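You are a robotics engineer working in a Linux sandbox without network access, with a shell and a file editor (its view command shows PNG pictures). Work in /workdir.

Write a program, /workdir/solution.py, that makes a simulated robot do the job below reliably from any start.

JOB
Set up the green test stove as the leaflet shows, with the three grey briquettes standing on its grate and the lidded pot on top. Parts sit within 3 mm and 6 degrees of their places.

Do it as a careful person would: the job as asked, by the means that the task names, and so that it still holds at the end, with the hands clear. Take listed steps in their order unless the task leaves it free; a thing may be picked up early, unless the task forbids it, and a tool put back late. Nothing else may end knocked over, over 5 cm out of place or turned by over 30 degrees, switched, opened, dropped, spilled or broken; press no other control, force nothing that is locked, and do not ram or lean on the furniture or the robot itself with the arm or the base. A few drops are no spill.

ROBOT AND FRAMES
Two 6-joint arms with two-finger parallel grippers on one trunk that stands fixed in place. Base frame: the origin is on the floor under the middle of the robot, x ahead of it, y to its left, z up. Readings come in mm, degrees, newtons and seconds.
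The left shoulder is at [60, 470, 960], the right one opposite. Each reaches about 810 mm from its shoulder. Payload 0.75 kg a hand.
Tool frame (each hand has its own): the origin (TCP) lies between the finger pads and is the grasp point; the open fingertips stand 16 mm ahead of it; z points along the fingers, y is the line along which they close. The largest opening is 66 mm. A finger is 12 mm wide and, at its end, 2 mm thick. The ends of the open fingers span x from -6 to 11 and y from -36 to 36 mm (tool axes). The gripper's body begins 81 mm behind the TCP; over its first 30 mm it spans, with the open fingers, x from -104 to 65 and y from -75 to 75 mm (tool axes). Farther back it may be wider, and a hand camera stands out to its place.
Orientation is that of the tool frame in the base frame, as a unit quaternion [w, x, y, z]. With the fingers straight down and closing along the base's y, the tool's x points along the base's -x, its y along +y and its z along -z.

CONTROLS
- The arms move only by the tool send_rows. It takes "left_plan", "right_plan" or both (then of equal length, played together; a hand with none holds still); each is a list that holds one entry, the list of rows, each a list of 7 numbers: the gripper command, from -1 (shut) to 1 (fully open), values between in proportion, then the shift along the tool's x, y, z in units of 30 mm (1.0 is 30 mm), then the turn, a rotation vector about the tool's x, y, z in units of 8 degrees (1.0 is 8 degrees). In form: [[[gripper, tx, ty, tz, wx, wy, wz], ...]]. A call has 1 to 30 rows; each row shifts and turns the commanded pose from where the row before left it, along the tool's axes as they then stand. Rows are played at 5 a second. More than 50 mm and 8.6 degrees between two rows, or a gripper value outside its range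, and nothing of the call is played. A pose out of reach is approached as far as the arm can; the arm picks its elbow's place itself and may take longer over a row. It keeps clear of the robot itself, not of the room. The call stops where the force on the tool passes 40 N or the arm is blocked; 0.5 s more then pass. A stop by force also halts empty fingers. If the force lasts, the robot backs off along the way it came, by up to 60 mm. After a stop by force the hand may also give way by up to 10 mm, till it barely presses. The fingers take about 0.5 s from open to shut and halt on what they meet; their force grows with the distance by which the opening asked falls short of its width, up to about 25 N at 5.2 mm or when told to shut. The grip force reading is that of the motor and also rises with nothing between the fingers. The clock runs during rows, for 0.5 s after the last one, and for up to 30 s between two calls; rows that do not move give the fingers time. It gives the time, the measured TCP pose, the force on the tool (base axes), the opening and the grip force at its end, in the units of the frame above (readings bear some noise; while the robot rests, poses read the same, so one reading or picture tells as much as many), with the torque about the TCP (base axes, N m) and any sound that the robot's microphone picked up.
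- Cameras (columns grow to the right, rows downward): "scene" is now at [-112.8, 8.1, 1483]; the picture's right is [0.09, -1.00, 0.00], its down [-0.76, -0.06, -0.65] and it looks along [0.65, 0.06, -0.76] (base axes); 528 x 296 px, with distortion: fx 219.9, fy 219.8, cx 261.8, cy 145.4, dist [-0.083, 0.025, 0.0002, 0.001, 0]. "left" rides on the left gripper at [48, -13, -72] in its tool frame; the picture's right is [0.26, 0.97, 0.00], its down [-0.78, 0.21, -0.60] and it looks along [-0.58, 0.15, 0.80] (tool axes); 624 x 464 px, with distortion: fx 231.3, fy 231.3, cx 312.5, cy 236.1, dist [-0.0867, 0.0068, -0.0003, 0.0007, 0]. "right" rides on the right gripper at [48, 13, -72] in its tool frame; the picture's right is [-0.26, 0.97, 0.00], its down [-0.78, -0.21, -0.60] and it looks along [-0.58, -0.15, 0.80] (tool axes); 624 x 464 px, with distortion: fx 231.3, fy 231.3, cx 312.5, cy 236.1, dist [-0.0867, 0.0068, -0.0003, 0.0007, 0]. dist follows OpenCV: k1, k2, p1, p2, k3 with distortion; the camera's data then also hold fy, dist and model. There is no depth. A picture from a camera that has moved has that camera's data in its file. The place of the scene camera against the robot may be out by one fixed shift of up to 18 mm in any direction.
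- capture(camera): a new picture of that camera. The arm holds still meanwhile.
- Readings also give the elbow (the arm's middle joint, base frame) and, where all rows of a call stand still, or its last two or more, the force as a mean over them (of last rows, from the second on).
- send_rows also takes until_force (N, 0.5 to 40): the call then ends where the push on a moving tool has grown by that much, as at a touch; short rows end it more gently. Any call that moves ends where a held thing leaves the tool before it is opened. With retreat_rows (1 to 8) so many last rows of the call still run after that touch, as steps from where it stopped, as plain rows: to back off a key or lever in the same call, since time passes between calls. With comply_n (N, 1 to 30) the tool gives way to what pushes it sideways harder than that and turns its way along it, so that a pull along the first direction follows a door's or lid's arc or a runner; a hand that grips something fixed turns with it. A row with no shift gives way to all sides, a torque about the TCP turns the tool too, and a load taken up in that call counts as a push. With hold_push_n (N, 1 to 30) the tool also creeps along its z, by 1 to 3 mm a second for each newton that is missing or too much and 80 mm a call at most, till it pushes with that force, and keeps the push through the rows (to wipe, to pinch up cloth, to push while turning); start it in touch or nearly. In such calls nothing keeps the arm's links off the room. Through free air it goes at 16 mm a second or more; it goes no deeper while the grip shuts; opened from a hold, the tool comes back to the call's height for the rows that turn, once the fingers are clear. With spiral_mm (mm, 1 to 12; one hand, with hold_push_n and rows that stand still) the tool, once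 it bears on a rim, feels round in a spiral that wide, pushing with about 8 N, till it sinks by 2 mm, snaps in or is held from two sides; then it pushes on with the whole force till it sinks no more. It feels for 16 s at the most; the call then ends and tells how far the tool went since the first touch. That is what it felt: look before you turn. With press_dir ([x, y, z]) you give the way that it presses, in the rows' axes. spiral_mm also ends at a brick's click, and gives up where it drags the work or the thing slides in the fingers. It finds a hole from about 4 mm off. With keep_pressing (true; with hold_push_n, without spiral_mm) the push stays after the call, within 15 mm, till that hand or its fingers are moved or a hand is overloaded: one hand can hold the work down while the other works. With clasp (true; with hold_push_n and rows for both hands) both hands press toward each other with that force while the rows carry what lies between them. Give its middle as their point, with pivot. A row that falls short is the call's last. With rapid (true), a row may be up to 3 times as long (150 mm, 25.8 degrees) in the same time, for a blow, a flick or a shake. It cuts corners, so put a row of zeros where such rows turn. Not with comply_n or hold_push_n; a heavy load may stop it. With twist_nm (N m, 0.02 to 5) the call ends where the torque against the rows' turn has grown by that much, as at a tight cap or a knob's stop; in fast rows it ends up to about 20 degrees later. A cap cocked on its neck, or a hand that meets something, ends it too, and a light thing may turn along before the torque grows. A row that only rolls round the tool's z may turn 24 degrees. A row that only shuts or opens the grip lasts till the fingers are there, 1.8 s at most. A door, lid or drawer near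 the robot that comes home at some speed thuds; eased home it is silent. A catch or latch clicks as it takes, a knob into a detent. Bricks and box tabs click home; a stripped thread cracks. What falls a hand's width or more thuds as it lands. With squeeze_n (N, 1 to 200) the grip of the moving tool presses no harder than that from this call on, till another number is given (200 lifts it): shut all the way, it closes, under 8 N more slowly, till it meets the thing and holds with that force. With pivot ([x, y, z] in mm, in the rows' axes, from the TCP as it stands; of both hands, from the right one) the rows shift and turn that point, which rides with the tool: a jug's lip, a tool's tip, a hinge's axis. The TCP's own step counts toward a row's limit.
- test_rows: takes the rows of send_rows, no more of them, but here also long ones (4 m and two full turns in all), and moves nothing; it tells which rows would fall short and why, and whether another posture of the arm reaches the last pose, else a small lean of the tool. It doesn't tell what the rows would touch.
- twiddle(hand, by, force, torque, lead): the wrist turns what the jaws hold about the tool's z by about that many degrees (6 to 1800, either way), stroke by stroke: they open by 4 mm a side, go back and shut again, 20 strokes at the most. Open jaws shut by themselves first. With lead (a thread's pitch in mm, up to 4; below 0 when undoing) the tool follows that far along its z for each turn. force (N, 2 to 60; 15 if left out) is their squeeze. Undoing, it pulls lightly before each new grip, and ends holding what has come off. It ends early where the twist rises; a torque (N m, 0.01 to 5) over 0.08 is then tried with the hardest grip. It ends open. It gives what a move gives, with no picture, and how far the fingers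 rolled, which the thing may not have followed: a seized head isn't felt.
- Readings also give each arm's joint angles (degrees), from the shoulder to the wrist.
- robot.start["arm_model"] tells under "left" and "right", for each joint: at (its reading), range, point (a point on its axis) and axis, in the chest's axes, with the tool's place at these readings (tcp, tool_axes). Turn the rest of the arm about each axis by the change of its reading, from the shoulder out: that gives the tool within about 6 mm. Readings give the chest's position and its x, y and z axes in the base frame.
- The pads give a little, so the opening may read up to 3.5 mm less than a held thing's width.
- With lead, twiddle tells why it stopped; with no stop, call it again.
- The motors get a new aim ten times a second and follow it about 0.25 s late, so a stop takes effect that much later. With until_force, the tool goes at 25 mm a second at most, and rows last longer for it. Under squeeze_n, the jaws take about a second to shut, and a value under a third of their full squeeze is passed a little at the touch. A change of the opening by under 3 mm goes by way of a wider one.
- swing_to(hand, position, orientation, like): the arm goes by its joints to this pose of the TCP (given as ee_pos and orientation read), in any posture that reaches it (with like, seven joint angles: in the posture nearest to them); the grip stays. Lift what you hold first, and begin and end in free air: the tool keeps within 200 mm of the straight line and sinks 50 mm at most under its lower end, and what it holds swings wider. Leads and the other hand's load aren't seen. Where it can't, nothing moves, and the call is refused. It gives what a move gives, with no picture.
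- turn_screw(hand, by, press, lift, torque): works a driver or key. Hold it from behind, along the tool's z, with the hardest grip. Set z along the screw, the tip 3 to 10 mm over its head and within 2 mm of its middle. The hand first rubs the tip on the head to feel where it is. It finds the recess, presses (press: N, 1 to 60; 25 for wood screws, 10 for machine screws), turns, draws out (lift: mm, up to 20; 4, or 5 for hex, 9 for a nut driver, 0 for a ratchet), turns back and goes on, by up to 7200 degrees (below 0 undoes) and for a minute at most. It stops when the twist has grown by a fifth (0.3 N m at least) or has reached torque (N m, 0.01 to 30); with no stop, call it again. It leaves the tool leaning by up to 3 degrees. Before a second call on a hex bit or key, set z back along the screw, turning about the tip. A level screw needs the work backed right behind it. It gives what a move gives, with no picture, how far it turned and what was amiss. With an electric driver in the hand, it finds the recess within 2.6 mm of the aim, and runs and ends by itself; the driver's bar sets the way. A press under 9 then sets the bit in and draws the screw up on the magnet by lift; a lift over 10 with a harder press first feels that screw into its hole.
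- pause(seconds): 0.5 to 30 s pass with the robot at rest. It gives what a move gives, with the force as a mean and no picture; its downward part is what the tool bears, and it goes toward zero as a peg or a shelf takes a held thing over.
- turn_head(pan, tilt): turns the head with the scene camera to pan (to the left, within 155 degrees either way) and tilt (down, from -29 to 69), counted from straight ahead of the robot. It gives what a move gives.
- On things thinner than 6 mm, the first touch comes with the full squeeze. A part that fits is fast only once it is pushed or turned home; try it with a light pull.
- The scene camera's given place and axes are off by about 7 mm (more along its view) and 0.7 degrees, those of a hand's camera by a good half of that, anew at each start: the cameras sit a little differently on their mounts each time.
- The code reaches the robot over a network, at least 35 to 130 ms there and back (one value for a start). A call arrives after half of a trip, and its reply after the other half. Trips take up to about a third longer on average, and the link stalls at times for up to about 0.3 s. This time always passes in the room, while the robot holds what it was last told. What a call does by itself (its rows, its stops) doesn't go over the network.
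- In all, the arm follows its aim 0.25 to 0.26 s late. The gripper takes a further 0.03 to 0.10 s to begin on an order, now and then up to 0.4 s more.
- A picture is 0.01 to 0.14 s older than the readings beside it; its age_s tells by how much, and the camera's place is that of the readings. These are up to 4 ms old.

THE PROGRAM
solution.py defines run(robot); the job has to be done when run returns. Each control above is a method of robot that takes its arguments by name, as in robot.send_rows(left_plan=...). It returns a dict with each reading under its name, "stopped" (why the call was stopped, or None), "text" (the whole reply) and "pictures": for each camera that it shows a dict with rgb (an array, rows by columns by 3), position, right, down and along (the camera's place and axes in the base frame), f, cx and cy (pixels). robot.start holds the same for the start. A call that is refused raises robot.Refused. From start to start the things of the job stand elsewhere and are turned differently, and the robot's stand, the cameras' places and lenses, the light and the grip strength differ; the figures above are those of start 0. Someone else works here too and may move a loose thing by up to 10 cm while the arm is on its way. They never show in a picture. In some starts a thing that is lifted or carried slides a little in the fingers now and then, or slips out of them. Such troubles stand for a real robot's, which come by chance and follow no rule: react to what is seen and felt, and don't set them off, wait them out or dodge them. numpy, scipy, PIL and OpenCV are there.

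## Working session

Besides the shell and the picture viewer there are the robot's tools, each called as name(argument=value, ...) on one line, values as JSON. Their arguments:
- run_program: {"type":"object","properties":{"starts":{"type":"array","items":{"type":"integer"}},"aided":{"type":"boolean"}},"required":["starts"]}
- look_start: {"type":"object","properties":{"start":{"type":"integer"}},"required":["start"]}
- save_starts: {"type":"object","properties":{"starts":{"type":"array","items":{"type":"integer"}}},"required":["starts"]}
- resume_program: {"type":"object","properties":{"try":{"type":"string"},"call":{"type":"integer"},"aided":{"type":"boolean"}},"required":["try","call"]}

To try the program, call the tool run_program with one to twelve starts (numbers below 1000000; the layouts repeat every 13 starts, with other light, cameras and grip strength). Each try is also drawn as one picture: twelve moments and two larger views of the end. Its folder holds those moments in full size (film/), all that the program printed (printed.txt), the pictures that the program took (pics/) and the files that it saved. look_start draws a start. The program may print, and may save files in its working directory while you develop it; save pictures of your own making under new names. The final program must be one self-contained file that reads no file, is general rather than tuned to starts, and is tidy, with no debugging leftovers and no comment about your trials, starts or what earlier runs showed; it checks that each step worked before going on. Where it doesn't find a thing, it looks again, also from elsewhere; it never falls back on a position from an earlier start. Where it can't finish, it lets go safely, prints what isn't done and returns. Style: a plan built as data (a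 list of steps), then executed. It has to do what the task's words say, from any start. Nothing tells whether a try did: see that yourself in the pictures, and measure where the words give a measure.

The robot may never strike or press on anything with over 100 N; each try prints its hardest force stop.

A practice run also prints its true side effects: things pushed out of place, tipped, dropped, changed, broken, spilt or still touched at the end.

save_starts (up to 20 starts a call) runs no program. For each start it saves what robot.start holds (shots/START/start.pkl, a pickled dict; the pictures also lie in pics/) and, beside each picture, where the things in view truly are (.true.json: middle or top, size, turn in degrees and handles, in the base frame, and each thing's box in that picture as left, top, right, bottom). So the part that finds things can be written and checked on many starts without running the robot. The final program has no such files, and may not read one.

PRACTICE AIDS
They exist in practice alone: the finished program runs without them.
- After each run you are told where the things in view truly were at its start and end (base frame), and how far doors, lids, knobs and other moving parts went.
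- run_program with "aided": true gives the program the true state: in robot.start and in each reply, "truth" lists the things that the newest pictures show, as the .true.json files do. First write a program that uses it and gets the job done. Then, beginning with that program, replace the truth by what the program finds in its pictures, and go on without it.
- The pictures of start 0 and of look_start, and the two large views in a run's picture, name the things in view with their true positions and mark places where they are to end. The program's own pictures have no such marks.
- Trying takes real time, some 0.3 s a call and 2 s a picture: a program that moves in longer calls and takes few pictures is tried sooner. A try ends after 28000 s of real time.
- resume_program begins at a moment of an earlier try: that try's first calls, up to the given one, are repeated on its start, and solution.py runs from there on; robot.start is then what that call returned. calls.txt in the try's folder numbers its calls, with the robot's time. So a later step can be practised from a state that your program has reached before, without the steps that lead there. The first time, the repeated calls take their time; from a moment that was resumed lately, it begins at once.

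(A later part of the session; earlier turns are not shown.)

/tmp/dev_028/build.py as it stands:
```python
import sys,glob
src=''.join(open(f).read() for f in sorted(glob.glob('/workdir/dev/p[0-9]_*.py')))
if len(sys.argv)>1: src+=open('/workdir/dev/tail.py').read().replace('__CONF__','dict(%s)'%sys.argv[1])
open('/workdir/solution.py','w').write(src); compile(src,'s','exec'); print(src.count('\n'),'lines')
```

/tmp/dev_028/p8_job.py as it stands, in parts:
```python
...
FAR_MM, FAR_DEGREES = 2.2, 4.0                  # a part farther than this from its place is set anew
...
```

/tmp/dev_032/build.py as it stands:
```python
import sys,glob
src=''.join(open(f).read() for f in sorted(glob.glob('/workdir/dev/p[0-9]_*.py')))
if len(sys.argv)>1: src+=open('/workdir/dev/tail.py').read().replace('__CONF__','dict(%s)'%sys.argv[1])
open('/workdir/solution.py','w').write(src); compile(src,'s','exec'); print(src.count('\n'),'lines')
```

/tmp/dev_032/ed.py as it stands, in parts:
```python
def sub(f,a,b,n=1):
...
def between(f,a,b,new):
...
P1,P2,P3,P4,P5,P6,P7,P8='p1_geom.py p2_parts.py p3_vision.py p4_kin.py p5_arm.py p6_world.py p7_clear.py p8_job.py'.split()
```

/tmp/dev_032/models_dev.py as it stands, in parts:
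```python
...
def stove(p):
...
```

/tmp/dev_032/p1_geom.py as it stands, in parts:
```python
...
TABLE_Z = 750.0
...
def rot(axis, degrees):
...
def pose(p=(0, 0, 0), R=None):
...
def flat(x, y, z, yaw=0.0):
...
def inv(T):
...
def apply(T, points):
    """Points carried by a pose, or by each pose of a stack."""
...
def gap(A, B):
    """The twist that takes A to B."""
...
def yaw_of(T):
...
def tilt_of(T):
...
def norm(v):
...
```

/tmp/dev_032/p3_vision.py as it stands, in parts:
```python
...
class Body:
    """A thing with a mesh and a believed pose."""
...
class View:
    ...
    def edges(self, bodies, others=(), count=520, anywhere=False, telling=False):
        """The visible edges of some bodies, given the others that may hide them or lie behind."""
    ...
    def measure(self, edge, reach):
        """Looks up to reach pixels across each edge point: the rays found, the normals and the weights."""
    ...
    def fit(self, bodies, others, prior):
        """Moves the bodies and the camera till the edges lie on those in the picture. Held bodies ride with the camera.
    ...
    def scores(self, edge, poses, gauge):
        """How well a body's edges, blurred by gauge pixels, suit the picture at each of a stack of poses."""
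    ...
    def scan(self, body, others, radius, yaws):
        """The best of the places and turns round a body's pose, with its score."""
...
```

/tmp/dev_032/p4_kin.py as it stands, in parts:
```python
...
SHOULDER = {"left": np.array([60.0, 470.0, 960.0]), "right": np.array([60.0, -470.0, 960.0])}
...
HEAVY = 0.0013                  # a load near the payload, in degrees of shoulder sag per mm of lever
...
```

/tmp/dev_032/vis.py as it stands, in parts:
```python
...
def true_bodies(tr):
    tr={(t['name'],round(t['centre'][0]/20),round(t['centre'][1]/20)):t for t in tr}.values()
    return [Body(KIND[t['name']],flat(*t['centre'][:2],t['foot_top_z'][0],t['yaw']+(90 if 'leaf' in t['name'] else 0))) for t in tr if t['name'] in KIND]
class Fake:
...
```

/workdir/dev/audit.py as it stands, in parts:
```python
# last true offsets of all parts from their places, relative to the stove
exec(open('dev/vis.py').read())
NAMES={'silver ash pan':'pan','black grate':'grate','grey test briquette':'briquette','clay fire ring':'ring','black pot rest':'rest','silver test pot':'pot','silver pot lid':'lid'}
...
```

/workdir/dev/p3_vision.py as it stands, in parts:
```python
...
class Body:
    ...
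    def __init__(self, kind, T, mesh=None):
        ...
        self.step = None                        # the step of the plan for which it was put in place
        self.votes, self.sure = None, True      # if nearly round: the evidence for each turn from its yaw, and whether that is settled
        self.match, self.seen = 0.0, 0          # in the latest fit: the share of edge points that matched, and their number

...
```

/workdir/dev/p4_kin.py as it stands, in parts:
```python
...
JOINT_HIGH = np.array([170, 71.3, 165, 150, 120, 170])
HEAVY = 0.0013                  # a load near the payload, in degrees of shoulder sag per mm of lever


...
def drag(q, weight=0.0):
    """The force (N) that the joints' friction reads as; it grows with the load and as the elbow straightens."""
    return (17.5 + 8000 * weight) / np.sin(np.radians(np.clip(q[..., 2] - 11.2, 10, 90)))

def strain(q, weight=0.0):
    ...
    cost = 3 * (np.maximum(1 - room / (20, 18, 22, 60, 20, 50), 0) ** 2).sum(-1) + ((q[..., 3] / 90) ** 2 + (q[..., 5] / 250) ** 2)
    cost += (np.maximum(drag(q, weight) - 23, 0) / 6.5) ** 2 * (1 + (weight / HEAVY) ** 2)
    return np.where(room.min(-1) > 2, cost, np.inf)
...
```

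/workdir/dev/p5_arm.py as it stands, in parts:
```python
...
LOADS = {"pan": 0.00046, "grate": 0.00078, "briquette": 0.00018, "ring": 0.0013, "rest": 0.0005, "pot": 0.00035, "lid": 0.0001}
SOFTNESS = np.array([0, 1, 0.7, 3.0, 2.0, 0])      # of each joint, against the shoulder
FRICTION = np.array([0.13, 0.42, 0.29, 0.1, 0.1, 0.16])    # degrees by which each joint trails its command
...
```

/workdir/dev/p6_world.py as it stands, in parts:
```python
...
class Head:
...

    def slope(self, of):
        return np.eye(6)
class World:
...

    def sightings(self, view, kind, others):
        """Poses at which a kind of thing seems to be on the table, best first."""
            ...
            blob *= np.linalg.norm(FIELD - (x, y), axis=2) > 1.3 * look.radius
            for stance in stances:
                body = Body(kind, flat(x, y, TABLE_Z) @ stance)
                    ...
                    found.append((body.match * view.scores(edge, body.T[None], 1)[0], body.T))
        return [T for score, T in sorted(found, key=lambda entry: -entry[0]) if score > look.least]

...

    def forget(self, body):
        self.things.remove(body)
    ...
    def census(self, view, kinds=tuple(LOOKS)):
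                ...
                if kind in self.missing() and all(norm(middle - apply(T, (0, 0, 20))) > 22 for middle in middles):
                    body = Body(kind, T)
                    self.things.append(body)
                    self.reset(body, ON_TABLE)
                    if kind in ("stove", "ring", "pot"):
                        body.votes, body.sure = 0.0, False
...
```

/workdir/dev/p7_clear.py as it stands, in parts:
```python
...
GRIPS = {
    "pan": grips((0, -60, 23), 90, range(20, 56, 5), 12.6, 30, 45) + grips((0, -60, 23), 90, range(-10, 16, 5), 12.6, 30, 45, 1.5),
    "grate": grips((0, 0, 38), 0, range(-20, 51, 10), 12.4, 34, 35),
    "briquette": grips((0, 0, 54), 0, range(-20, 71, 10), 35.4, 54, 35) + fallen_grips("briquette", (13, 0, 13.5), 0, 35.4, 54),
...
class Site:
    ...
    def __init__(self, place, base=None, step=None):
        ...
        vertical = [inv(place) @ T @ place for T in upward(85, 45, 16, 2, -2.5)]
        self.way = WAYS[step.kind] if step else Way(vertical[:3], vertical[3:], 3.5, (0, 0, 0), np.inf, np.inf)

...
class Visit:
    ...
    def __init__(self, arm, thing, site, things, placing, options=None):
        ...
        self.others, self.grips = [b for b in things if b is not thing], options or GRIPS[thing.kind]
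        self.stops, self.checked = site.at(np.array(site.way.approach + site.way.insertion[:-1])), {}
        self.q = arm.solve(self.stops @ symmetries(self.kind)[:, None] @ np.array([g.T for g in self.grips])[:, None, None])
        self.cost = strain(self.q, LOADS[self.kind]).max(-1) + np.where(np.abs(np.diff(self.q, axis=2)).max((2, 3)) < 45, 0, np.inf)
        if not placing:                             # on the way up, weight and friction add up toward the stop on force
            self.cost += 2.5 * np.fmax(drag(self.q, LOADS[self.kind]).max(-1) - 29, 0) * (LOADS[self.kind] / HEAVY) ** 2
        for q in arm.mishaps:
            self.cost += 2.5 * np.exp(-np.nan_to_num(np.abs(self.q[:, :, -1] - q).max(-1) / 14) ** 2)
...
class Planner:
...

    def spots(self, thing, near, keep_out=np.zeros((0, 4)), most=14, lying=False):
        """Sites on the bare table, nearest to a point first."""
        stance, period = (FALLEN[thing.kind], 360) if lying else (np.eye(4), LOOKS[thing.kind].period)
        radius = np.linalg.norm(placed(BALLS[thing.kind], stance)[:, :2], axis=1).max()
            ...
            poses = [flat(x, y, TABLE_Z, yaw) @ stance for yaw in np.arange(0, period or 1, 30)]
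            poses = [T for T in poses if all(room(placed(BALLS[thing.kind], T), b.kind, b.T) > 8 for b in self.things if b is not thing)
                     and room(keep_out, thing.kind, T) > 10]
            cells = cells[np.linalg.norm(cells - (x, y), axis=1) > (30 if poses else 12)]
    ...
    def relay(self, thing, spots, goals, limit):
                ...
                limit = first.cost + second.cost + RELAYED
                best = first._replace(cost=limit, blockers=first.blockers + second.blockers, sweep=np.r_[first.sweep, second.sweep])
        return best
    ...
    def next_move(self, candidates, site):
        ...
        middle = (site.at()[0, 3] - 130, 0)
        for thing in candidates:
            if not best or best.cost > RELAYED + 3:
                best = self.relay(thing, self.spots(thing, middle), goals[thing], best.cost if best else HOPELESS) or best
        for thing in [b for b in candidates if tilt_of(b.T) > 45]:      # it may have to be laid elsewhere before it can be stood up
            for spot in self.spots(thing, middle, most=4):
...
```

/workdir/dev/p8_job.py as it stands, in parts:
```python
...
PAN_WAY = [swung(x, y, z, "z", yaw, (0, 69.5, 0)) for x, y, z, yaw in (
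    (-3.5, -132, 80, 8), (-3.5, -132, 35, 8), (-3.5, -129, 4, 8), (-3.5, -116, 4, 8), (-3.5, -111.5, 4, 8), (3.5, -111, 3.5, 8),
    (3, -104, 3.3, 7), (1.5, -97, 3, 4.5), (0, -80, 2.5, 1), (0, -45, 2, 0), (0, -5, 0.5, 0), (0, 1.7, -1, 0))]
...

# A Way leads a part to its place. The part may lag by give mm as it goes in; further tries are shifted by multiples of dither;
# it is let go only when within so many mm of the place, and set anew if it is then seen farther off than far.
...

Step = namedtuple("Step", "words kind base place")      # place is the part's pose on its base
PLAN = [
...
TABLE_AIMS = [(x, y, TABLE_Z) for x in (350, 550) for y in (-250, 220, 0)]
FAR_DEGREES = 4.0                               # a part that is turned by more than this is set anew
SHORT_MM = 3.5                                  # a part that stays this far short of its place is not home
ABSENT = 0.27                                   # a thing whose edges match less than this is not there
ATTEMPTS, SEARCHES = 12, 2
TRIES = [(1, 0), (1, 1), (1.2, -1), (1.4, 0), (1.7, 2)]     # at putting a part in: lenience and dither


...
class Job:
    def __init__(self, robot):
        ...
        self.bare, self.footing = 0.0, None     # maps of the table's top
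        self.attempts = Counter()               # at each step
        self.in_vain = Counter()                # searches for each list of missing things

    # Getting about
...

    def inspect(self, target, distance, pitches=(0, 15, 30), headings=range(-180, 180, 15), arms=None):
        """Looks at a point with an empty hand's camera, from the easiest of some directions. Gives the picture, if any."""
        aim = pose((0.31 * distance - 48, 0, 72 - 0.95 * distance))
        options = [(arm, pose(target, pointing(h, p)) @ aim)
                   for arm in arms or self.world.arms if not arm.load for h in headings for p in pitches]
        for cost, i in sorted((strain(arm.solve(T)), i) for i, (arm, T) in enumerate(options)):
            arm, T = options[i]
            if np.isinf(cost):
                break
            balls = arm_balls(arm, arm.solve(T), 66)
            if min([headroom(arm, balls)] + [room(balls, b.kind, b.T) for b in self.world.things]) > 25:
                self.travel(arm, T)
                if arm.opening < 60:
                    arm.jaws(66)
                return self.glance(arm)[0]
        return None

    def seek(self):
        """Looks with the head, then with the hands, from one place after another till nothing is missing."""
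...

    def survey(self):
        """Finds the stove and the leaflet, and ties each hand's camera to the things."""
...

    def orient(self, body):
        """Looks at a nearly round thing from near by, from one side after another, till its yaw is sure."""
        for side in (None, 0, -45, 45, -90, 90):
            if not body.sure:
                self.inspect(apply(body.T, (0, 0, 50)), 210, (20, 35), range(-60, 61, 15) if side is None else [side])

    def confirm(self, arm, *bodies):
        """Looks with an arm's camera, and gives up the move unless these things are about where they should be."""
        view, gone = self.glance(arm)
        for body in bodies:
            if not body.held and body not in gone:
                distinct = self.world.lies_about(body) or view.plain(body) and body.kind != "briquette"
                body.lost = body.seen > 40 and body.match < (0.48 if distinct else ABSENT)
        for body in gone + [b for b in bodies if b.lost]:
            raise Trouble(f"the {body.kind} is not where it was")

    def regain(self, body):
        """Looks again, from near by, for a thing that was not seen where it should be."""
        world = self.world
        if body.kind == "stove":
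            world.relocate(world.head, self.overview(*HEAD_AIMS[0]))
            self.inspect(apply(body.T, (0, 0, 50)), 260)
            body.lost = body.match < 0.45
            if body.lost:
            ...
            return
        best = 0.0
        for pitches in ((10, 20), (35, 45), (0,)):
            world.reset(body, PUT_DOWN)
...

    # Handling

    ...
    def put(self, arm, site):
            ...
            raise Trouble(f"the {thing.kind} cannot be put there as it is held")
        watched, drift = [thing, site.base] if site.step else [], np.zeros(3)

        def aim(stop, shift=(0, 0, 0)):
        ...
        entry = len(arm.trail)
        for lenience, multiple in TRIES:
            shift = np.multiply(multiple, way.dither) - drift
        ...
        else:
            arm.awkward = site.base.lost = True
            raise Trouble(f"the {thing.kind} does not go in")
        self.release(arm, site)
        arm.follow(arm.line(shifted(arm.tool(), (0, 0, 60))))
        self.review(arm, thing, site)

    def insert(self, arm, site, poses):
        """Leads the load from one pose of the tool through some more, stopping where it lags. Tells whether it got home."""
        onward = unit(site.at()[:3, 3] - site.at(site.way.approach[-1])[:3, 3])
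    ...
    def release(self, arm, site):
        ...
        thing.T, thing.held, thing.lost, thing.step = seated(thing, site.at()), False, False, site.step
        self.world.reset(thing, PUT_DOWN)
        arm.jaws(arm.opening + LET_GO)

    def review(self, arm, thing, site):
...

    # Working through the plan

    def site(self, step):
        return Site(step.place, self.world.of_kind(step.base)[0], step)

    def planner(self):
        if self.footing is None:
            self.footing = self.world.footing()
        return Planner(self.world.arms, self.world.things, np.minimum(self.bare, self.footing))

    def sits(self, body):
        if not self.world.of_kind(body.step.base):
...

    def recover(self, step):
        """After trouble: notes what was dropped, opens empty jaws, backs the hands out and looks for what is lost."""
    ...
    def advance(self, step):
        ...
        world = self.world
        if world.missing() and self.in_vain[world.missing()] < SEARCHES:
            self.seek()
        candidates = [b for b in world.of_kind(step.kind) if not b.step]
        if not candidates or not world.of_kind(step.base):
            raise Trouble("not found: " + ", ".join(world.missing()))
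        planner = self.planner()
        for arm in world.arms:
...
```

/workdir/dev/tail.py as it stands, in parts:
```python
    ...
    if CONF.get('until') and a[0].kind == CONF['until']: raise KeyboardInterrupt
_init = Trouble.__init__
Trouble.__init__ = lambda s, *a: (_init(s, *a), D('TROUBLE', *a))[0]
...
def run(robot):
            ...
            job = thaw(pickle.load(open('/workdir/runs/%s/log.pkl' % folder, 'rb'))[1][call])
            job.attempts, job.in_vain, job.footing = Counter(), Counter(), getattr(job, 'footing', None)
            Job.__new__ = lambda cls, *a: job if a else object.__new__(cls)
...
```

```bash
cd /workdir; cat dev/ed.py
python3 - <<'E'
exec(open('dev/ed.py').read())
# shoulder moment
sub(P4,'''HEAVY = 0.0013                  # a load near the payload, in degrees of shoulder sag per mm of lever
''','')
sub(P4,'(17.5 + 8000 * weight)','(17.5 + 4000 * weight)')
sub(P4,'''cost += (np.maximum(drag(q, weight) - 23, 0) / 6.5) ** 2 * (1 + (weight / HEAVY) ** 2)''','''cost += (np.maximum(drag(q, weight) - 23, 0) / 6.5) ** 2''')
sub(P5,'''SOFTNESS =''','''EASY_SAG = 2.32                                     # at about 0.15 degrees more, the shoulder can lift no further
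SOFTNESS =''')
sub(P5,'''    def slope(self, of):''','''    def burden(self, q, kind, T):
        """A cost that grows as a part at this pose comes near to what the shoulder can lift at these joint readings."""
        frames = self.frames(q)
        levers = [np.linalg.norm(F[..., :2, 3] - SHOULDER[self.side][:2], axis=-1) for F in (frames[2], frames[4], frames[5], T)]
        sag = sum(weight * lever for weight, lever in zip((*WEIGHTS, LOADS[kind]), levers))
        return (np.fmax(sag - EASY_SAG, 0) / 0.03) ** 2

    def slope(self, of):''')
sub(P7,'''        if not placing:                             # on the way up, weight and friction add up toward the stop on force
            self.cost += 2.5 * np.fmax(drag(self.q, LOADS[self.kind]).max(-1) - 29, 0) * (LOADS[self.kind] / HEAVY) ** 2
''','''        self.cost += arm.burden(self.q[:, :, -1], self.kind, site.at())
''')
sub(P7,'site.at(np.array(site.way.approach + site.way.insertion[:-1]))','site.at(np.array(site.way.approach + site.way.insertion[:-1] + [np.eye(4)]))')
sub(P7,'grips((0, -60, 23), 90, range(20, 56, 5), 12.6, 30, 45) + grips((0, -60, 23), 90','grips((0, -64, 23), 90, range(20, 56, 5), 12.6, 30, 45) + grips((0, -64, 23), 90')
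E
python3 dev/build.py ""; (OMP_NUM_THREADS=1 python3 dev/t10.py "" 0 1 2 3 4 5 6 > /tmp/a.txt & OMP_NUM_THREADS=1 python3 dev/t10.py "" 7 8 9 10 11 12 > /tmp/b.txt; wait); cat /tmp/a.txt /tmp/b.txt | sed -E 's/\[[0-9|,]*\]//g'
```

```text
def sub(f,a,b,n=1):
    f='/workdir/dev/'+f; s=open(f).read(); assert s.count(a)==n,(f,a,s.count(a)); open(f,'w').write(s.replace(a,b))
def between(f,a,b,new):
    f='/workdir/dev/'+f; s=open(f).read(); i=s.index(a); j=s.index(b,i) if b else len(s); open(f,'w').write(s[:i]+new+s[j:])
P1,P2,P3,P4,P5,P6,P7,P8='p1_geom.py p2_parts.py p3_vision.py p4_kin.py p5_arm.py p6_world.py p7_clear.py p8_job.py'.split()
1967 lines
0  br:R0/0>(365,-125) pa:R0/10>(335,-210) pa:R20/3 gr:L20/2 br:R50/7 br:R40/4 br:L40/5 ri:R0/8>(325,-30) ri:L0/2 re:L20/5 re:L20/4 re:L20/7 po:L30/7 li:R50/8 7s
1  br:R20/1>(305,70) pa:R20/3 gr:L20/2 br:L10/1 br:R40/4 br:R0/7>(320,-30) br:L10/1 ri:R0/8>(335,-30) ri:L0/2 re:L10/4 re:L0/2 re:L30/4 po:L10/2 li:R50/7 8s
2  br:R0/1>(340,-145) re:R10/0>(300,25) pa:R20/4 gr:L10/1 br:R50/8 br:R40/4 br:R0/7>(305,-35) br:L10/1 ri:R0/12>(345,-60) ri:L20/6 re:L10/4 re:L20/3 re:L20/5 po:L10/5 li:R50/7 11s
3  pa:NONE gr:L10/1 br:R40/5 br:R30/3 br:R0/7>(255,-10) br:L10/1 ri:R0/8>(280,-75) ri:L0/3 re:L20/3 re:L10/2 re:L10/4 po:L0/1 li:R50/6 7s
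4  pa:R20/4 gr:L30/4 br:R50/6 br:R40/4 br:R10/8>(360,-70) br:L20/2 ri:R0/39>(375,-90) ri:L40/33 re:L30/7e re:L20/3 re:L10/17>(355,-5) re:L40/10 po:L55/27 li:R50/6 6s
5  br:R0/1>(405,-60) pa:R10/10>(350,-160) pa:R20/3 gr:L20/2 br:L30/2 br:R40/5 br:R0/7>(320,-30) br:L10/1 ri:R0/9>(340,-40) ri:L0/2 re:L20/4 re:L0/2 re:L30/4 po:L10/4 li:R50/7 8s
6  pa:NONE gr:L10/1 br:R0/6>(265,-5) br:L0/0 br:R40/6 br:R0/7>(260,-30) br:L10/1 ri:R0/7>(275,0) ri:L0/1 re:L10/3 re:L10/3 re:L10/2 po:L0/0 li:R30/7>(305,-5) li:L0/0 8s
7  br:R0/1>(370,-115) pa:R20/3 gr:L20/2 br:R50/7 br:R40/4 br:L40/6 ri:R0/8>(330,-30) ri:L0/2 re:L20/4 re:L0/4 re:L20/5 po:L35/9 li:R50/7 8s
8  br:R0/1>(390,-100) br:R30/3>(340,100) re:L10/3>(365,205) pa:R30/11 gr:L10/2 br:L30/3 br:L10/1 br:R10/7>(365,0) br:L10/1 ri:R40/17>(375,0) ri:L0/2 re:L30/6 re:L10/3 re:L30/4 po:L25/10e li:R50/11>(375,-30) li:L20/1 26s
9  re:R10/1>(305,45) pa:R20/4 gr:L20/2 br:R50/8 br:R40/5 br:R0/7>(310,-30) br:L10/1 ri:R0/9>(325,-45) ri:L0/2 re:L10/4 re:L10/2 re:L20/6 po:L35/10e li:R50/7 8s
10  br:R0/1>(385,-105) pa:R10/10>(335,-30) pa:R20/2 gr:L10/1 br:R50/7 br:R40/4 br:L30/5 ri:R0/8>(340,-45) ri:L0/3 re:L20/4 re:L20/5 re:L20/4 po:L40/9 li:R50/7 10s
11  pa:NONE gr:L10/1 br:R30/3 br:R20/2 br:R0/7>(260,-30) br:L10/1 ri:R30/12 re:L10/5 re:L0/2 re:L30/4 po:L25/8e li:R40/4 7s
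12  pa:L25/9>(390,-120) pa:R20/4 gr:L20/2 br:R0/7>(370,-35) br:L20/1 br:R50/7 br:R10/7>(365,0) br:L10/1 ri:R20/12>(380,-30) ri:L10/4 re:L20/6e re:L10/2 re:L30/6 po:L35/21>(380,-15) po:L10/2 li:R40/9>(390,-75) li:L30/2 7s
```

```bash
cd /workdir; cat > dev/t12.py <<'E'
exec(open('dev/t5.py').read().split("if __name__")[0])
W=World(Fake(st))
for n in (11,3,6,0):
    S,B=layout(n); stove=[b for b in B if b.kind=='stove'][0]; pan=[b for b in B if b.kind=='pan'][0]
    site=Site(PLAN[0].place,stove,PLAN[0]); arm=W.arms[1]
    for y,z in ((-64,23),(-65,23),(-64,25)):
      o=''
      for p in (10,15,17.5,20,25,30):
        g=grips((0,y,z),90,[p],12.6,30,45)[0]
        r0=room(arm_balls(arm,arm.solve(site.at()@g.T),23.6),'stove',stove.T)
        h=[headroom(arm,arm_balls(arm,arm.solve(site.at(T)@g.T),24)) for T in PAN_WAY[:6]]
        o+=' | p%d %.1f t%.0f@%d'%(p,r0,min(h),np.argmin(h))
      print(n,y,z,o)
E
OMP_NUM_THREADS=1 python3 dev/t12.py
```

```text
11 -64 23  | p10 -3.5 t10@2 | p15 -0.4 t5@2 | p17 1.1 t2@2 | p20 2.7 t-1@2 | p25 2.5 t-7@2 | p30 1.4 t-13@2
11 -65 23  | p10 -2.5 t10@2 | p15 0.6 t4@2 | p17 2.1 t2@2 | p20 3.7 t-1@2 | p25 3.4 t-7@2 | p30 2.4 t-13@2
11 -64 25  | p10 -3.5 t10@2 | p15 -0.4 t7@2 | p17 1.1 t3@2 | p20 2.7 t0@2 | p25 2.5 t-5@2 | p30 1.4 t-11@2
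3 -64 23  | p10 -3.5 t10@2 | p15 -0.4 t5@2 | p17 1.1 t2@2 | p20 2.7 t-1@2 | p25 2.5 t-7@2 | p30 1.4 t-13@2
3 -65 23  | p10 -2.5 t10@2 | p15 0.6 t4@2 | p17 2.1 t2@2 | p20 3.7 t-1@2 | p25 3.4 t-7@2 | p30 2.4 t-13@2
3 -64 25  | p10 -3.5 t10@2 | p15 -0.4 t7@2 | p17 1.1 t3@2 | p20 2.7 t0@2 | p25 2.5 t-5@2 | p30 1.4 t-11@2
6 -64 23  | p10 -3.5 t10@2 | p15 -0.4 t5@2 | p17 1.1 t2@2 | p20 2.7 t-1@2 | p25 2.5 t-7@2 | p30 1.4 t-13@2
6 -65 23  | p10 -2.5 t10@2 | p15 0.6 t4@2 | p17 2.1 t2@2 | p20 3.7 t-1@2 | p25 3.4 t-7@2 | p30 2.4 t-13@2
6 -64 25  | p10 -3.5 t10@2 | p15 -0.4 t7@2 | p17 1.1 t3@2 | p20 2.7 t0@2 | p25 2.5 t-5@2 | p30 1.4 t-11@2
0 -64 23  | p10 -3.5 t13@5 | p15 -0.4 t13@5 | p17 1.1 t13@5 | p20 2.7 t13@5 | p25 2.5 t13@5 | p30 1.4 t13@5
0 -65 23  | p10 -2.5 t13@5 | p15 0.6 t13@5 | p17 2.1 t13@5 | p20 3.7 t13@5 | p25 3.4 t13@5 | p30 2.4 t13@5
0 -64 25  | p10 -3.5 t15@5 | p15 -0.4 t15@5 | p17 1.1 t15@5 | p20 2.7 t15@5 | p25 2.5 t15@5 | p30 1.4 t15@5
```

```bash
cd /workdir; python3 - <<'E'
exec(open('dev/ed.py').read())
sub(P5,'''F[..., :2, 3] - SHOULDER[self.side][:2], axis=-1)''','''F[..., :2, 3] - frames[0][..., :2, 3], axis=-1)''')
sub(P7,' + site.way.insertion[:-1] + [np.eye(4)]))',' + site.way.insertion[:-1]))')
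between(P7,'    "pan": grips(','    "grate": grips','''    "pan": [grip for pitches, cost in (((17.5, *range(20, 56, 5)), 0), ((15,), 1), (range(-10, 11, 5), 2))
            for grip in grips((0, -65, 24), 90, pitches, 12.6, 30, 45, cost)],
''')
sub(P8,'(-3.5, -132, 80, 8), (-3.5, -132, 35, 8), (-3.5, -129, 4, 8)','(-3.5, -131, 80, 8), (-3.5, -131, 35, 8), (-3.5, -128, 4, 8)')
# spots that small parts must be cleared from
sub(P7,'''most=14, lying=False):
        """Sites on the bare table, nearest to a point first."""
''','''most=14, lying=False, crowded=False):
        """Sites on the table, nearest to a point first; if crowded, also those from which small parts must be taken away."""
        others = [b for b in self.things if b is not thing and not (crowded and b.kind in FALLEN and not b.step)]
''')
sub(P7,'''b.kind, b.T) > 8 for b in self.things if b is not thing)
                     and room''','''b.kind, b.T) > 8 for b in others)
                     and room''')
sub(P7,'''        for thing in candidates:
            if not best or best.cost > RELAYED + 3:
                best = self.relay(thing, self.spots(thing, middle), goals[thing], best.cost if best else HOPELESS) or best
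''','''        for crowded, thing in product((False, True), candidates):
            if not best or best.cost > RELAYED + 3 + crowded * BLOCKED:
                spots = self.spots(thing, middle, crowded=crowded)
                best = self.relay(thing, spots, goals[thing], best.cost if best else HOPELESS) or best
''')
sub(P7,'blockers=first.blockers + second.blockers,','blockers=first.blockers + second.blockers,')
# ways
between(P8,'# A Way leads a part','Step = namedtuple','''# A Way leads a part to its place. The part may lag by give mm as it goes in; further tries are shifted by multiples of dither.
# A part that nothing guides is centred before it is let go, and set anew unless it is then measured within snug mm of its place.
Way = namedtuple("Way", "approach insertion give dither snug")
WAYS = {
    "pan": Way(PAN_WAY[:3], PAN_WAY[3:], 3.5, (0, 0, 1.8), None),
    "grate": Way(GRATE_WAY[:2], GRATE_WAY[2:], 3.5, (1.2, 0, 0), None),
    "briquette": Way(upward(80, 45, 14), upward(4, 0), 3.5, (0, 0, 0), 1.7),
    "ring": Way(upward(80, 45, 15), upward(7, 1, -3.5), 3.5, (0.7, 0.7, 0), None),
    "rest": Way(REST_WAY[:2], REST_WAY[2:], 9.0, (0.8, -1.2, 0), None),
    "pot": Way(upward(45, 12), upward(4, 0), 3.5, (0, 0, 0), 1.5),
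    "lid": Way(upward(45, 16), upward(8, 3.5, 0.5), 3.5, (0.7, 0.7, 0), 1.6),
}

''')
sub(P7,'(0, 0, 0), np.inf, np.inf)','(0, 0, 0), None)')
sub(P8,'''FAR_DEGREES = 4.0                               # a part that is turned by more than this is set anew
''','''FAR_MM, FAR_DEGREES = 2.8, 4.0                  # a part that is shifted or turned by more than this is set anew
CENTRED_MM = 0.7                                # a part that nothing guides is brought this near to its place
''')
sub(P8,'''ATTEMPTS, SEARCHES = 12, 2
TRIES = [(1, 0), (1, 1), (1.2, -1), (1.4, 0), (1.7, 2)]     # at putting a part in: lenience and dither
''','''ATTEMPTS, SEARCHES = 16, 2
DITHERS = (0, 1, -1, 0, 2)
''')
sub(P8,'''        self.attempts = Counter()               # at each step
''','''        self.attempts = Counter()               # at each step
        self.settings = Counter()               # how often the part of each step was put in place
''')
sub(P8,'''        watched, drift = [thing, site.base] if site.step else [], np.zeros(3)
''','''        watched = [thing, site.base] if site.step else []
''')
between(P8,'        for lenience, multiple in TRIES:','        else:\n            arm.awkward = site','''        for multiple in DITHERS:
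            shift = np.multiply(multiple, way.dither)
            arm.settle(aim(way.approach[-1], shift), 2.0)
            self.confirm(arm, *watched)
            arm.settle(aim(way.approach[-1], shift), 0.7, arm.grasp()[:3, 3])
            home = self.insert(arm, site, [aim(stop, shift) for stop in (way.approach[-1], *way.insertion)])
            if not site.step or home and misfit(thing, site.at())[0] < FAR_MM + 0.5:
                break
            arm.back_out(entry)
''')
sub(P8,'''            raise Trouble(f"the {thing.kind} does not go in")
        self.release(arm, site)
''','''            raise Trouble(f"the {thing.kind} does not go in")
        for _ in range(3):
            if way.snug and misfit(thing, site.at())[0] > CENTRED_MM:
                arm.settle(aim(flat(0, 0, 0.7)), 0.6 * CENTRED_MM, arm.grasp()[:3, 3], tries=3)
                self.world.look(arm)
        self.release(arm, site)
''')
sub(P8,'''        self.world.reset(thing, PUT_DOWN)
        arm.jaws(arm.opening + LET_GO)
''','''        thing.measured = not site.way.snug
        self.settings[site.step and site.step.words] += 1
        self.world.reset(thing, PUT_DOWN)
        arm.jaws(arm.opening + LET_GO)
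''')
sub(P8,'''    # Working through the plan

    def site(self, step):
        return Site(step.place, self.world.of_kind(step.base)[0], step)
''','''    def measure(self, thing):
        """Looks at a part that nothing guides from two sides. If it is off, or its like or its base, that is to be set anew."""
        parts = [b for b in self.world.things if b.step and WAYS[b.kind].snug and b.kind in (thing.kind, thing.step.base)]
        for body in parts:
            self.world.loosen(body, (0.7, 0.7, 0, 0, 0, 0))
        thing.measured, inside = True, thing.kind == "briquette"
        target = apply(self.world.assembly()[0].T, (0, 0, 85 if inside else 165))
        for arm in sorted(self.world.arms, key=lambda arm: not arm.trail):
            self.inspect(target, *((200, (0, 10, 20)) if inside else (240, (30, 40))), arms=[arm])
        for body in parts:
            if not self.sits(body, WAYS[body.kind].snug + (0 if body is thing else 0.8)):
                body.step = None

    # Working through the plan

    def site(self, step):
        base, place = self.world.of_kind(step.base)[0], step.place
        if step.kind == "lid":                      # its play makes up for half of what the pot is off
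            place = flat(*(inv(base.T) @ self.world.assembly()[0].T)[:2, 3] / 2, 0) @ place
        return Site(place, base, step)
''')
between(P8,'    def sits(self, body):','    def recover(self','''    def sits(self, body, within=FAR_MM):
        """Whether a part is at its place. The more often it has been set, the less is asked."""
        if not self.world.of_kind(body.step.base):
            return False
        sideways, up, degrees = misfit(body, self.site(body.step).at())
        within += 0.35 * min(self.settings[body.step.words] - 1, 3)
        return sideways < within and abs(up) < SHORT_MM and degrees < FAR_DEGREES

    def undone(self, plan):
        return [step for step in plan if not any(b.step is step and b.measured and not b.lost for b in self.world.things)]

''')
sub(P8,'''        world = self.world
        if world.missing() and self.in_vain''','''        world = self.world
        for body in world.things:
            if body.step is step:
                return self.measure(body)
        if world.missing() and self.in_vain''')
sub(P3,'''        self.votes, self.sure = None''','''        self.measured = True                    # whether its place there needs no closer look
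        self.votes, self.sure = None''')
E
grep -n "FALLEN" dev/p*.py
```

```text
dev/p6_world.py:18:FALLEN = {"briquette": pose((-33, 0, 17.7), rot("y", 90)), "rest": pose((0, 20, 7.9), rot("x", 90))}
dev/p6_world.py:215:        stances = [np.eye(4), FALLEN[kind]] if kind in self.upset & set(FALLEN) else [np.eye(4)]
dev/p7_clear.py:141:    return [grip._replace(T=inv(FALLEN[kind]) @ grip.T @ pose((0, 0, -10))) for turn in (0, 180)
dev/p7_clear.py:253:        others = [b for b in self.things if b is not thing and not (crowded and b.kind in FALLEN and not b.step)]
dev/p7_clear.py:254:        stance, period = (FALLEN[thing.kind], 360) if lying else (np.eye(4), LOOKS[thing.kind].period)
```

```bash
cd /workdir; python3 - <<'E'
exec(open('dev/ed.py').read())
sub(P6,'''FALLEN = {"briquette": pose((-33, 0, 17.7), rot("y", 90)), "rest": pose((0, 20, 7.9), rot("x", 90))}
''','''FALLEN = {"briquette": [pose((-33, 0, 17.7), rot("y", 90))],
          "rest": [pose((0, 20, 7.9), rot("x", 90)), pose((-20, 0, 12.9), rot("y", 81.2))]}
''')
sub(P7,'inv(FALLEN[kind]) @','inv(FALLEN[kind][0]) @')
sub(P7,'(FALLEN[thing.kind], 360)','(FALLEN[thing.kind][0], 360)')
sub(P6,'''        stances = [np.eye(4), FALLEN[kind]] if kind in self.upset & set(FALLEN) else [np.eye(4)]
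''','')
between(P6,'            for stance in stances:','        return [T for score, T in sorted(found','''            found += self.guesses(view, kind, x, y, others)
''')
sub(P6,'''    def sightings(self, view, kind, others):''','''    def guesses(self, view, kind, x, y, others):
        """For each stance that a kind of thing may have near a point of the table: how well it suits a picture, and its pose."""
        look, found = LOOKS[kind], []
        for stance in [np.eye(4), *FALLEN.get(kind, []) * (kind in self.upset)]:
            body = Body(kind, flat(x, y, TABLE_Z) @ stance)
            period = look.period if stance[2, 2] > 0.99 else 360
            body.T = view.scan(body, others, 12 + 0.5 * look.radius, np.arange(0, period or 1, min(15, 700 / look.radius)))[1]
            camera = view.T
            view.fit([body], others, np.diag(np.square([4, 4, 0.3, 0.1, 0.1, 6, 0.3, 0.3, 2, 0.1, 0.1, 0.1])))
            view.T = camera
            edge = view.edges([body], others)[0]
            whole = len(view.edges([body], anywhere=True)[0].points)
            if len(edge.points) > max(12, 0.4 * whole):
                found.append((body.match * view.scores(edge, body.T[None], 1)[0], body.T))
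        return found

    def reconsider(self, view, body):
        """Gives a part that may have fallen over another stance, if that suits a picture clearly better."""
        def differs(T):
            return abs(tilt_of(T) - tilt_of(body.T)) > 5

        found = self.guesses(view, body.kind, *apply(body.T, (0, 0, 20))[:2], [b for b in self.things if b is not body])
        score, T = max([(0.0, body.T), *found], key=lambda entry: entry[0] - 0.05 * differs(entry[1]))
        if differs(T) and score > LOOKS[body.kind].least:
            body.T = T
            self.reset(body, ON_TABLE)

    def sightings(self, view, kind, others):''')
sub(P8,'''                body.lost = body.seen > 40 and body.match < (0.48 if distinct else ABSENT)
''','''                body.lost = body.seen > 40 and body.match < (0.48 if distinct else ABSENT)
                if body.kind in self.world.upset & set(FALLEN) and self.world.lies_about(body) and body.match < 0.8:
                    self.world.reconsider(view, body)
''')
E
python3 dev/build.py ""; tail -22 dev/vis.py; cat > dev/t13.py <<'E'
exec(open('dev/vis.py').read())
R=Run(sys.argv[1])
for n in map(int,sys.argv[3:]):
    W,e=R.world(n); W.upset.add(sys.argv[2]); v=W.look(e)[0]; tr=[t for t in R.snaps[n][4] if sys.argv[2] in t['name']]
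    for t in tr:
        if t['foot_top_z'][0]>760 or norm(np.subtract(t['centre'],v.T[:3,3]))>330: continue
        others=[b for b in W.things if not(b.kind==sys.argv[2] and norm(apply(b.T,(0,0,20))-t['centre'])<40)]
        t0=time.time(); g=W.guesses(v,sys.argv[2],t['centre'][0]-3,t['centre'][1]+3,others)
        print(n,'true tilt',t['tilt'],'d %.0f'%norm(np.subtract(t['centre'],v.T[:3,3])),' '.join('%.0f:%.2f'%(tilt_of(T),s) for s,T in g),'%.1fs'%(time.time()-t0))
E
OMP_NUM_THREADS=1 python3 dev/t13.py 032_start59 rest 343 345 371 373 385 392 394 417 421 423 532
```

```text
2017 lines
    def capture(s,camera): return {'pictures':{camera:s.next}}
def survey_logs():
    for f in sorted(glob.glob('runs/01[13]_*/log.pkl')):
        LOG,st,sc,E=pickle.load(open(f,'rb')); yield f[5:-8],LOG,st,sc

_t=open(D+'/tail.py').read(); TAP={'r':None}
exec(_t[_t.index('class Unpick'):_t.index('def freeze')]); exec(_t[_t.index('def thaw'):_t.index('def wrapm')])
class Run:
    def __init__(s,name):
        s.dir=glob.glob('/workdir/runs/%s*'%name)[0]; sn,s.saves=pickle.load(open(s.dir+'/log.pkl','rb')); s.snaps={x[0]:x for x in sn}; s.fake=Fake(None)
    def pic(s,n):
        fs=sorted(glob.glob(s.dir+'/pics/*.png'),key=lambda f:int(os.path.basename(f).split('_')[0])); f=fs[sorted(s.snaps).index(n)-len(s.snaps)]
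        assert s.snaps[n][1] in f; return picture(f)
    def world(s,n,after=False):
        "world before (or after) look n, its eye; the fake robot is primed with the picture"
        TAP['r']=s.fake; W=thaw(s.snaps[n][3 if after else 2]); s.fake.next=s.pic(n)
        return W,{'scene':W.head,'left':W.arms[0],'right':W.arms[1]}[s.snaps[n][1]]
    def view(s,n):
        W,e=s.world(n,True); 
        if e is not W.head: e.checks=0
        return W,W.picture(e)
    def job(s,n): TAP['r']=s.fake; return thaw(s.saves[n])
343 true tilt 0 d 207 0:0.53 90:0.14 81:0.19 0.7s
343 true tilt 0 d 224 0:0.46 90:0.06 81:0.18 0.7s
343 true tilt 0 d 194 0:0.63 90:0.13 81:0.19 0.6s
345 true tilt 0 d 166 0:0.52 90:0.08 81:0.10 0.6s
345 true tilt 0 d 186 0:0.40 90:0.05 81:0.08 0.6s
345 true tilt 0 d 148 0:0.67 90:0.09 81:0.26 0.6s
371 true tilt 0 d 181 0:0.53 90:0.14 81:0.16 0.6s
371 true tilt 0 d 187 0:0.48 90:0.09 81:0.48 0.7s
373 true tilt 0 d 135 0:0.50 90:0.08 81:0.13 0.7s
373 true tilt 0 d 144 0:0.39 90:0.08 81:0.33 0.8s
385 true tilt 0 d 226 0:0.47 90:0.08 81:0.21 0.7s
385 true tilt 81 d 277 0:0.25 90:0.07 81:0.44 0.7s
392 true tilt 0 d 183 0:0.52 90:0.06 81:0.15 0.7s
392 true tilt 81 d 188 0:0.15 90:0.08 81:0.51 0.7s
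394 true tilt 0 d 134 0:0.36 90:0.05 81:0.11 0.8s
394 true tilt 81 d 144 0:0.21 90:0.05 81:0.47 0.8s
417 true tilt 0 d 137 81:0.07 0.6s
417 true tilt 81 d 160 0:0.41 90:0.06 81:0.24 0.7s
421 true tilt 0 d 182 0:0.42 90:0.13 81:0.09 0.6s
421 true tilt 81 d 192 0:0.44 90:0.08 81:0.38 0.7s
423 true tilt 0 d 138 0:0.06 90:0.10 0.7s
423 true tilt 81 d 148 0:0.32 90:0.06 81:0.32 0.7s
532 true tilt 0 d 241  0.1s
532 true tilt 81 d 162 0:0.34 90:0.09 81:0.22 0.6s
```

```bash
cd /workdir; cat > dev/t14.py <<'E'
exec(open('dev/vis.py').read())
R=Run('032_start59'); ims=[]
for n,tt in ((371,0),(392,81),(417,81),(421,81),(423,81),(532,81)):
    W,e=R.world(n); W.upset.add('rest'); v=W.look(e)[0]; tr=[t for t in R.snaps[n][4] if 'rest' in t['name'] and t['tilt']==tt and t['foot_top_z'][0]<760]
    t=tr[-1]
    others=[b for b in W.things if not(b.kind=='rest' and norm(apply(b.T,(0,0,20))-t['centre'])<40)]
    g=W.guesses(v,'rest',t['centre'][0]-3,t['centre'][1]+3,others)
    ims.append([overlay(v,[Body('rest',T)],others,15,230) for s,T in (g[0],g[-1])]); print(n,t['centre'],t['yaw'],[(T[:3,3].round(),round(yaw_of(T))) for s,T in (g[0],g[-1])])
sheet([i[0] for i in ims]+[i[1] for i in ims],6)
E
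OMP_NUM_THREADS=1 python3 dev/t14.py
```

```text
371 [382.0, 263.0, 770.0] 166.0 [(array([375., 268., 750.]), 167), (array([360., 271., 763.]), -12)]
392 [378.0, 231.0, 766.0] -7.0 [(array([361., 230., 750.]), 14), (array([353., 239., 763.]), -7)]
417 [317.0, 194.0, 766.0] -92.0 [(array([310., 203., 750.]), 88), (array([310., 188., 763.]), 88)]
421 [317.0, 194.0, 766.0] -92.0 [(array([311., 203., 750.]), 87), (array([310., 174., 763.]), 88)]
423 [317.0, 194.0, 766.0] -92.0 [(array([311., 204., 750.]), 88), (array([310., 175., 763.]), 88)]
532 [284.0, 506.0, 766.0] 58.0 [(array([279., 510., 750.]), 57), (array([254., 526., 763.]), 89)]
```

View /workdir/pics/m.png

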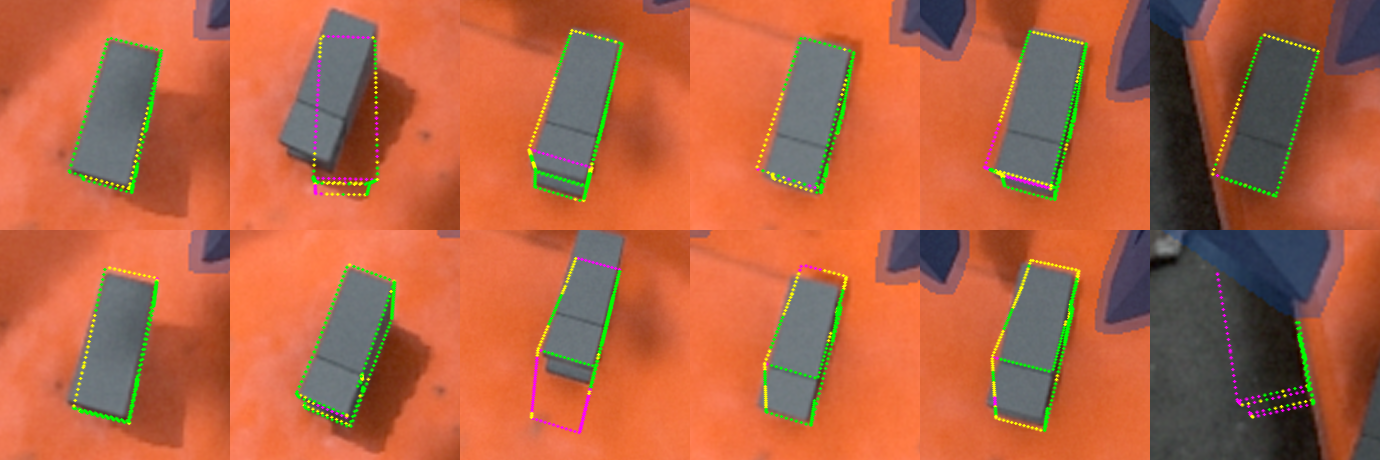

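```bash
cd /workdir; python3 - <<'E'
exec(open('dev/ed.py').read())
sub(P8,'''                if body.kind in self.world.upset & set(FALLEN) and self.world.lies_about(body) and body.match < 0.8:
                    self.world.reconsider(view, body)
''','')
between(P6,'    def reconsider(self','    def sightings(self','''    def reconsider(self, view, body):
        """Gives a part that may have fallen over the stance that suits a picture best."""
        found = self.guesses(view, body.kind, *apply(body.T, (0, 0, 20))[:2], [b for b in self.things if b is not body])
        score, T = max(found, key=lambda entry: entry[0], default=(0.0, body.T))
        if score > 0.3 and norm(gap(body.T, T)) > 5:
            body.T = T
            self.reset(body, ON_TABLE)

''')
sub(P6,'''                    body = Body(kind, T)
                    self.things.append(body)
                    self.reset(body, ON_TABLE)
''','''                    body = self.add(kind, T, ON_TABLE)
                    body.measured = kind not in self.upset & set(FALLEN)
''')
sub(P6,'''    def forget(self, body):''','''    def add(self, kind, T, doubt):
        self.things.append(Body(kind, T))
        self.reset(self.things[-1], doubt)
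        return self.things[-1]

    def forget(self, body):''')
sub(P3,"# whether its place there needs no closer look","# False while its place, or its stance, needs a closer look")
between(P8,'    def inspect(self','    def seek(self','''    def inspect(self, target, distance, pitches=(0, 15, 30), headings=range(-180, 180, 15), arms=None):
        """Looks at a point with an empty hand's camera, from the easiest of some directions. Gives the picture, if any."""
        options = [(arm, pose(target, pointing(h, p)) @ pose((0.31 * d - 48, 0, 72 - 0.95 * d)), (d - distance) / 15)
                   for arm in arms or self.world.arms if not arm.load
                   for h, p, d in product(headings, pitches, (distance, distance + 50))]
        for cost, i in sorted((strain(arm.solve(T)) + extra, i) for i, (arm, T, extra) in enumerate(options)):
            arm, T, _ = options[i]
            if np.isinf(cost):
                break
            balls = arm_balls(arm, arm.solve(T), 66)
            if min([headroom(arm, balls)] + [room(balls, b.kind, b.T) for b in self.world.things if not b.held]) > 25:
                self.travel(arm, T)
                if arm.opening < 60:
                    arm.jaws(66)
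                return self.glance(arm)[0]
        return None

''')
between(P8,'    def seek(self','    def survey(self','''    def seek(self, step):
        """Looks with the head, then with the hands, from one place after another till nothing is missing."""
        world, wanted = self.world, self.world.missing()
        for aim in HEAD_AIMS:
            if world.missing():
                self.overview(*aim)
        if step.kind in world.missing() and world.of_kind(step.base):       # it may be at its place already
            body = world.add(step.kind, self.site(step).at(), PUT_DOWN)
            body.step, body.measured, body.lost = step, not WAYS[step.kind].snug, True
            body.lost = max(self.matches(body), default=0) < PRESENT
            if body.lost:
                world.things.remove(body)
        for aim in TABLE_AIMS:
            if set(world.missing()) - {"leaflet"}:
                self.inspect(aim, 380)
        self.in_vain[wanted] += world.missing() == wanted

''')
between(P8,'    def orient(self','    def confirm(self','''    def orient(self, body):
        """Looks from near by at a nearly round thing till its yaw is sure, and from the side at a part that may have fallen over."""
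        for side in (None, 0, -45, 45, -90, 90):
            if not body.sure:
                self.inspect(apply(body.T, (0, 0, 50)), 210, (20, 35), range(-60, 61, 15) if side is None else [side])
        if not body.measured and self.world.lies_about(body):
            body.measured, across = True, math.degrees(math.atan2(body.T[1, 1], body.T[0, 1]))
            view = self.inspect(apply(body.T, (0, 0, 20)), 180, (20, 35), [across + a + b for a in (0, 180) for b in (-25, 0, 25)])
            if body not in self.world.things:
                raise Trouble(f"the {body.kind} is not where it was")
            if view:
                self.world.reconsider(view, body)

''')
between(P8,'        best = 0.0\n        for pitches in','    # Handling','''        if max(self.matches(body), default=1) < ABSENT:
            world.forget(body)
        elif body.step and not self.sits(body):
            body.step = None

    def matches(self, body):
        """Fits a part that is on the stove in pictures from several heights, till one shows it well. Gives how well each did."""
        found = []
        for pitches in ((10, 20), (35, 45), (0,)):
            if max(found, default=0) < PRESENT:
                self.world.reset(body, PUT_DOWN)
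                view = self.inspect(apply(body.T, (0, 0, 30)), 190, pitches)
                if view:
                    self.world.refit(view, body, body.T, ASTRAY)
                    found.append(body.match)
        return found

''')
sub(P8,'''ABSENT = 0.27                                   # a thing whose edges match less than this is not there
''','''ABSENT, PRESENT = 0.27, 0.55                    # shares of matching edges that show a thing not to be there, and to be there
''')
sub(P8,'''        for body in world.things:
            if body.step is step:
                return self.measure(body)
        if world.missing() and self.in_vain[world.missing()] < SEARCHES:
            self.seek()
''','''        if world.missing() and self.in_vain[world.missing()] < SEARCHES:
            self.seek(step)
        for body in world.things:
            if body.step is step:
                return self.measure(body) if not body.measured else None
''')
# dev log
sub('tail.py','''_init = Trouble.__init__''','''def offs(j, parts):
    S = j.world.assembly()[0]; u = truth_of(S); o = ''
    for b in parts:
        t = truth_of(b); p = (S.T @ flat(*(b.kind == 'briquette') * b.step.place[:2, 3], 0))[:2, 3]
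        o += ' %s %s' % (b.kind[:2], b.T[:2, 3] - p) + (' true %s' % (np.subtract(t['centre'], u['centre'])[:2] - (flat(0, 0, 0, u['yaw']) @ b.step.place)[:2, 3] * (b.kind == 'briquette')) if t and u else '')
    return o
def before_measure(j, b):
    TAP['parts'] = P = [x for x in j.world.things if x.step and WAYS[x.kind].snug and x.kind in (b.kind, b.step.base)]; TAP['job'] = j; D('MEASURE', offs(j, P))
def after_inspect(j, *a, **k):
    if TAP.get('parts'): D('   sees', offs(j, [b for b in TAP['parts'] if b.step]))
def after_measure(j, *a):
    D('MEASURED', 'again: %s' % [b.kind for b in TAP['parts'] if not b.step] if any(not b.step for b in TAP['parts']) else 'ok'); TAP['parts'] = None
wrapm(Job, 'measure', before_measure, after_measure); wrapm(Job, 'inspect', None, after_inspect)
wrapm(World, 'reconsider', lambda w, v, b: tilt_of(b.T), lambda w, r, c, v, b: D('STANCE %.0f -> %.0f' % (c, tilt_of(b.T))))
_init = Trouble.__init__''')
sub('tail.py','''job.attempts, job.in_vain, job.footing = Counter(), Counter(), getattr(job, 'footing', None)''','''job.attempts, job.in_vain, job.settings, job.footing = Counter(), Counter(), Counter(), getattr(job, 'footing', None)
            for b in job.world.things: b.measured = getattr(b, 'measured', True)''')
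sub(P8,'''        within += 0.35 * min(self.settings[body.step.words] - 1, 3)''','''        within += 0.35 * np.clip(self.settings[body.step.words] - 1, 0, 3)''')
sub(P8,'''        if self.footing is None:
            self.footing''','''        if self.footing is None:
            self.footing''')
E
python3 dev/build.py ""; (OMP_NUM_THREADS=1 python3 dev/t10.py "" 3 4 6 > /tmp/a.txt & OMP_NUM_THREADS=1 python3 dev/t10.py "" 8 11 12 > /tmp/b.txt; wait); cat /tmp/a.txt /tmp/b.txt | sed -E 's/\[[0-9|,]*\]//g'
```

```text
2047 lines
3  re:R0/0>(275,-115) pa:R18/3 gr:L10/1 br:R40/5 br:R30/3 br:R0/7>(255,-50) br:L10/1 ri:R0/10>(350,-45) ri:L10/3 re:L10/2 re:L10/2 re:L30/7e po:L0/1 li:R50/6 8s
4  pa:R18/3 gr:L30/4 br:R50/6 br:R40/4 br:R10/8>(360,-70) br:L20/2 re:L10/1>(355,20) ri:R0/26>(375,-75) ri:L30/20 re:L30/7e re:L20/3 re:L10/17>(355,-5) re:L40/10 po:L55/27 li:R50/6 12s
6  pa:R15/7 gr:L10/1 br:R0/6>(265,-5) br:L0/0 br:R40/6 br:R0/7>(260,-30) br:L10/1 ri:R0/7>(275,0) ri:L0/1 re:L10/3 re:L10/3 re:L10/2 po:L0/0 li:R30/7>(305,-5) li:L0/0 6s
8  br:R0/1>(390,-100) br:R30/3>(340,100) re:L10/3>(365,205) pa:R30/8 gr:L10/2 br:L30/3 br:L10/1 br:R10/7>(365,0) br:L10/1 ri:R40/17>(375,0) ri:L0/2 re:L30/6 re:L10/2 re:L30/4 po:L25/10e li:R50/11>(375,-30) li:L20/1 25s
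11  pa:R18/3 gr:L10/1 br:R30/3 br:R20/2 br:R0/7>(260,-30) br:L10/1 ri:R30/12 re:L10/5 re:L0/2 re:L30/4 po:L25/8e li:R40/4 4s
12  pa:L25/8>(390,-120) pa:R20/2 gr:L20/2 br:R0/7>(370,-35) br:L20/1 br:R50/7 br:R10/7>(365,0) br:L10/1 ri:R20/12>(380,-30) ri:L10/4 re:L20/6e re:L10/2 re:L30/6 po:L35/21>(380,-15) po:L10/2 li:R40/9>(390,-75) li:L30/2 7s
```

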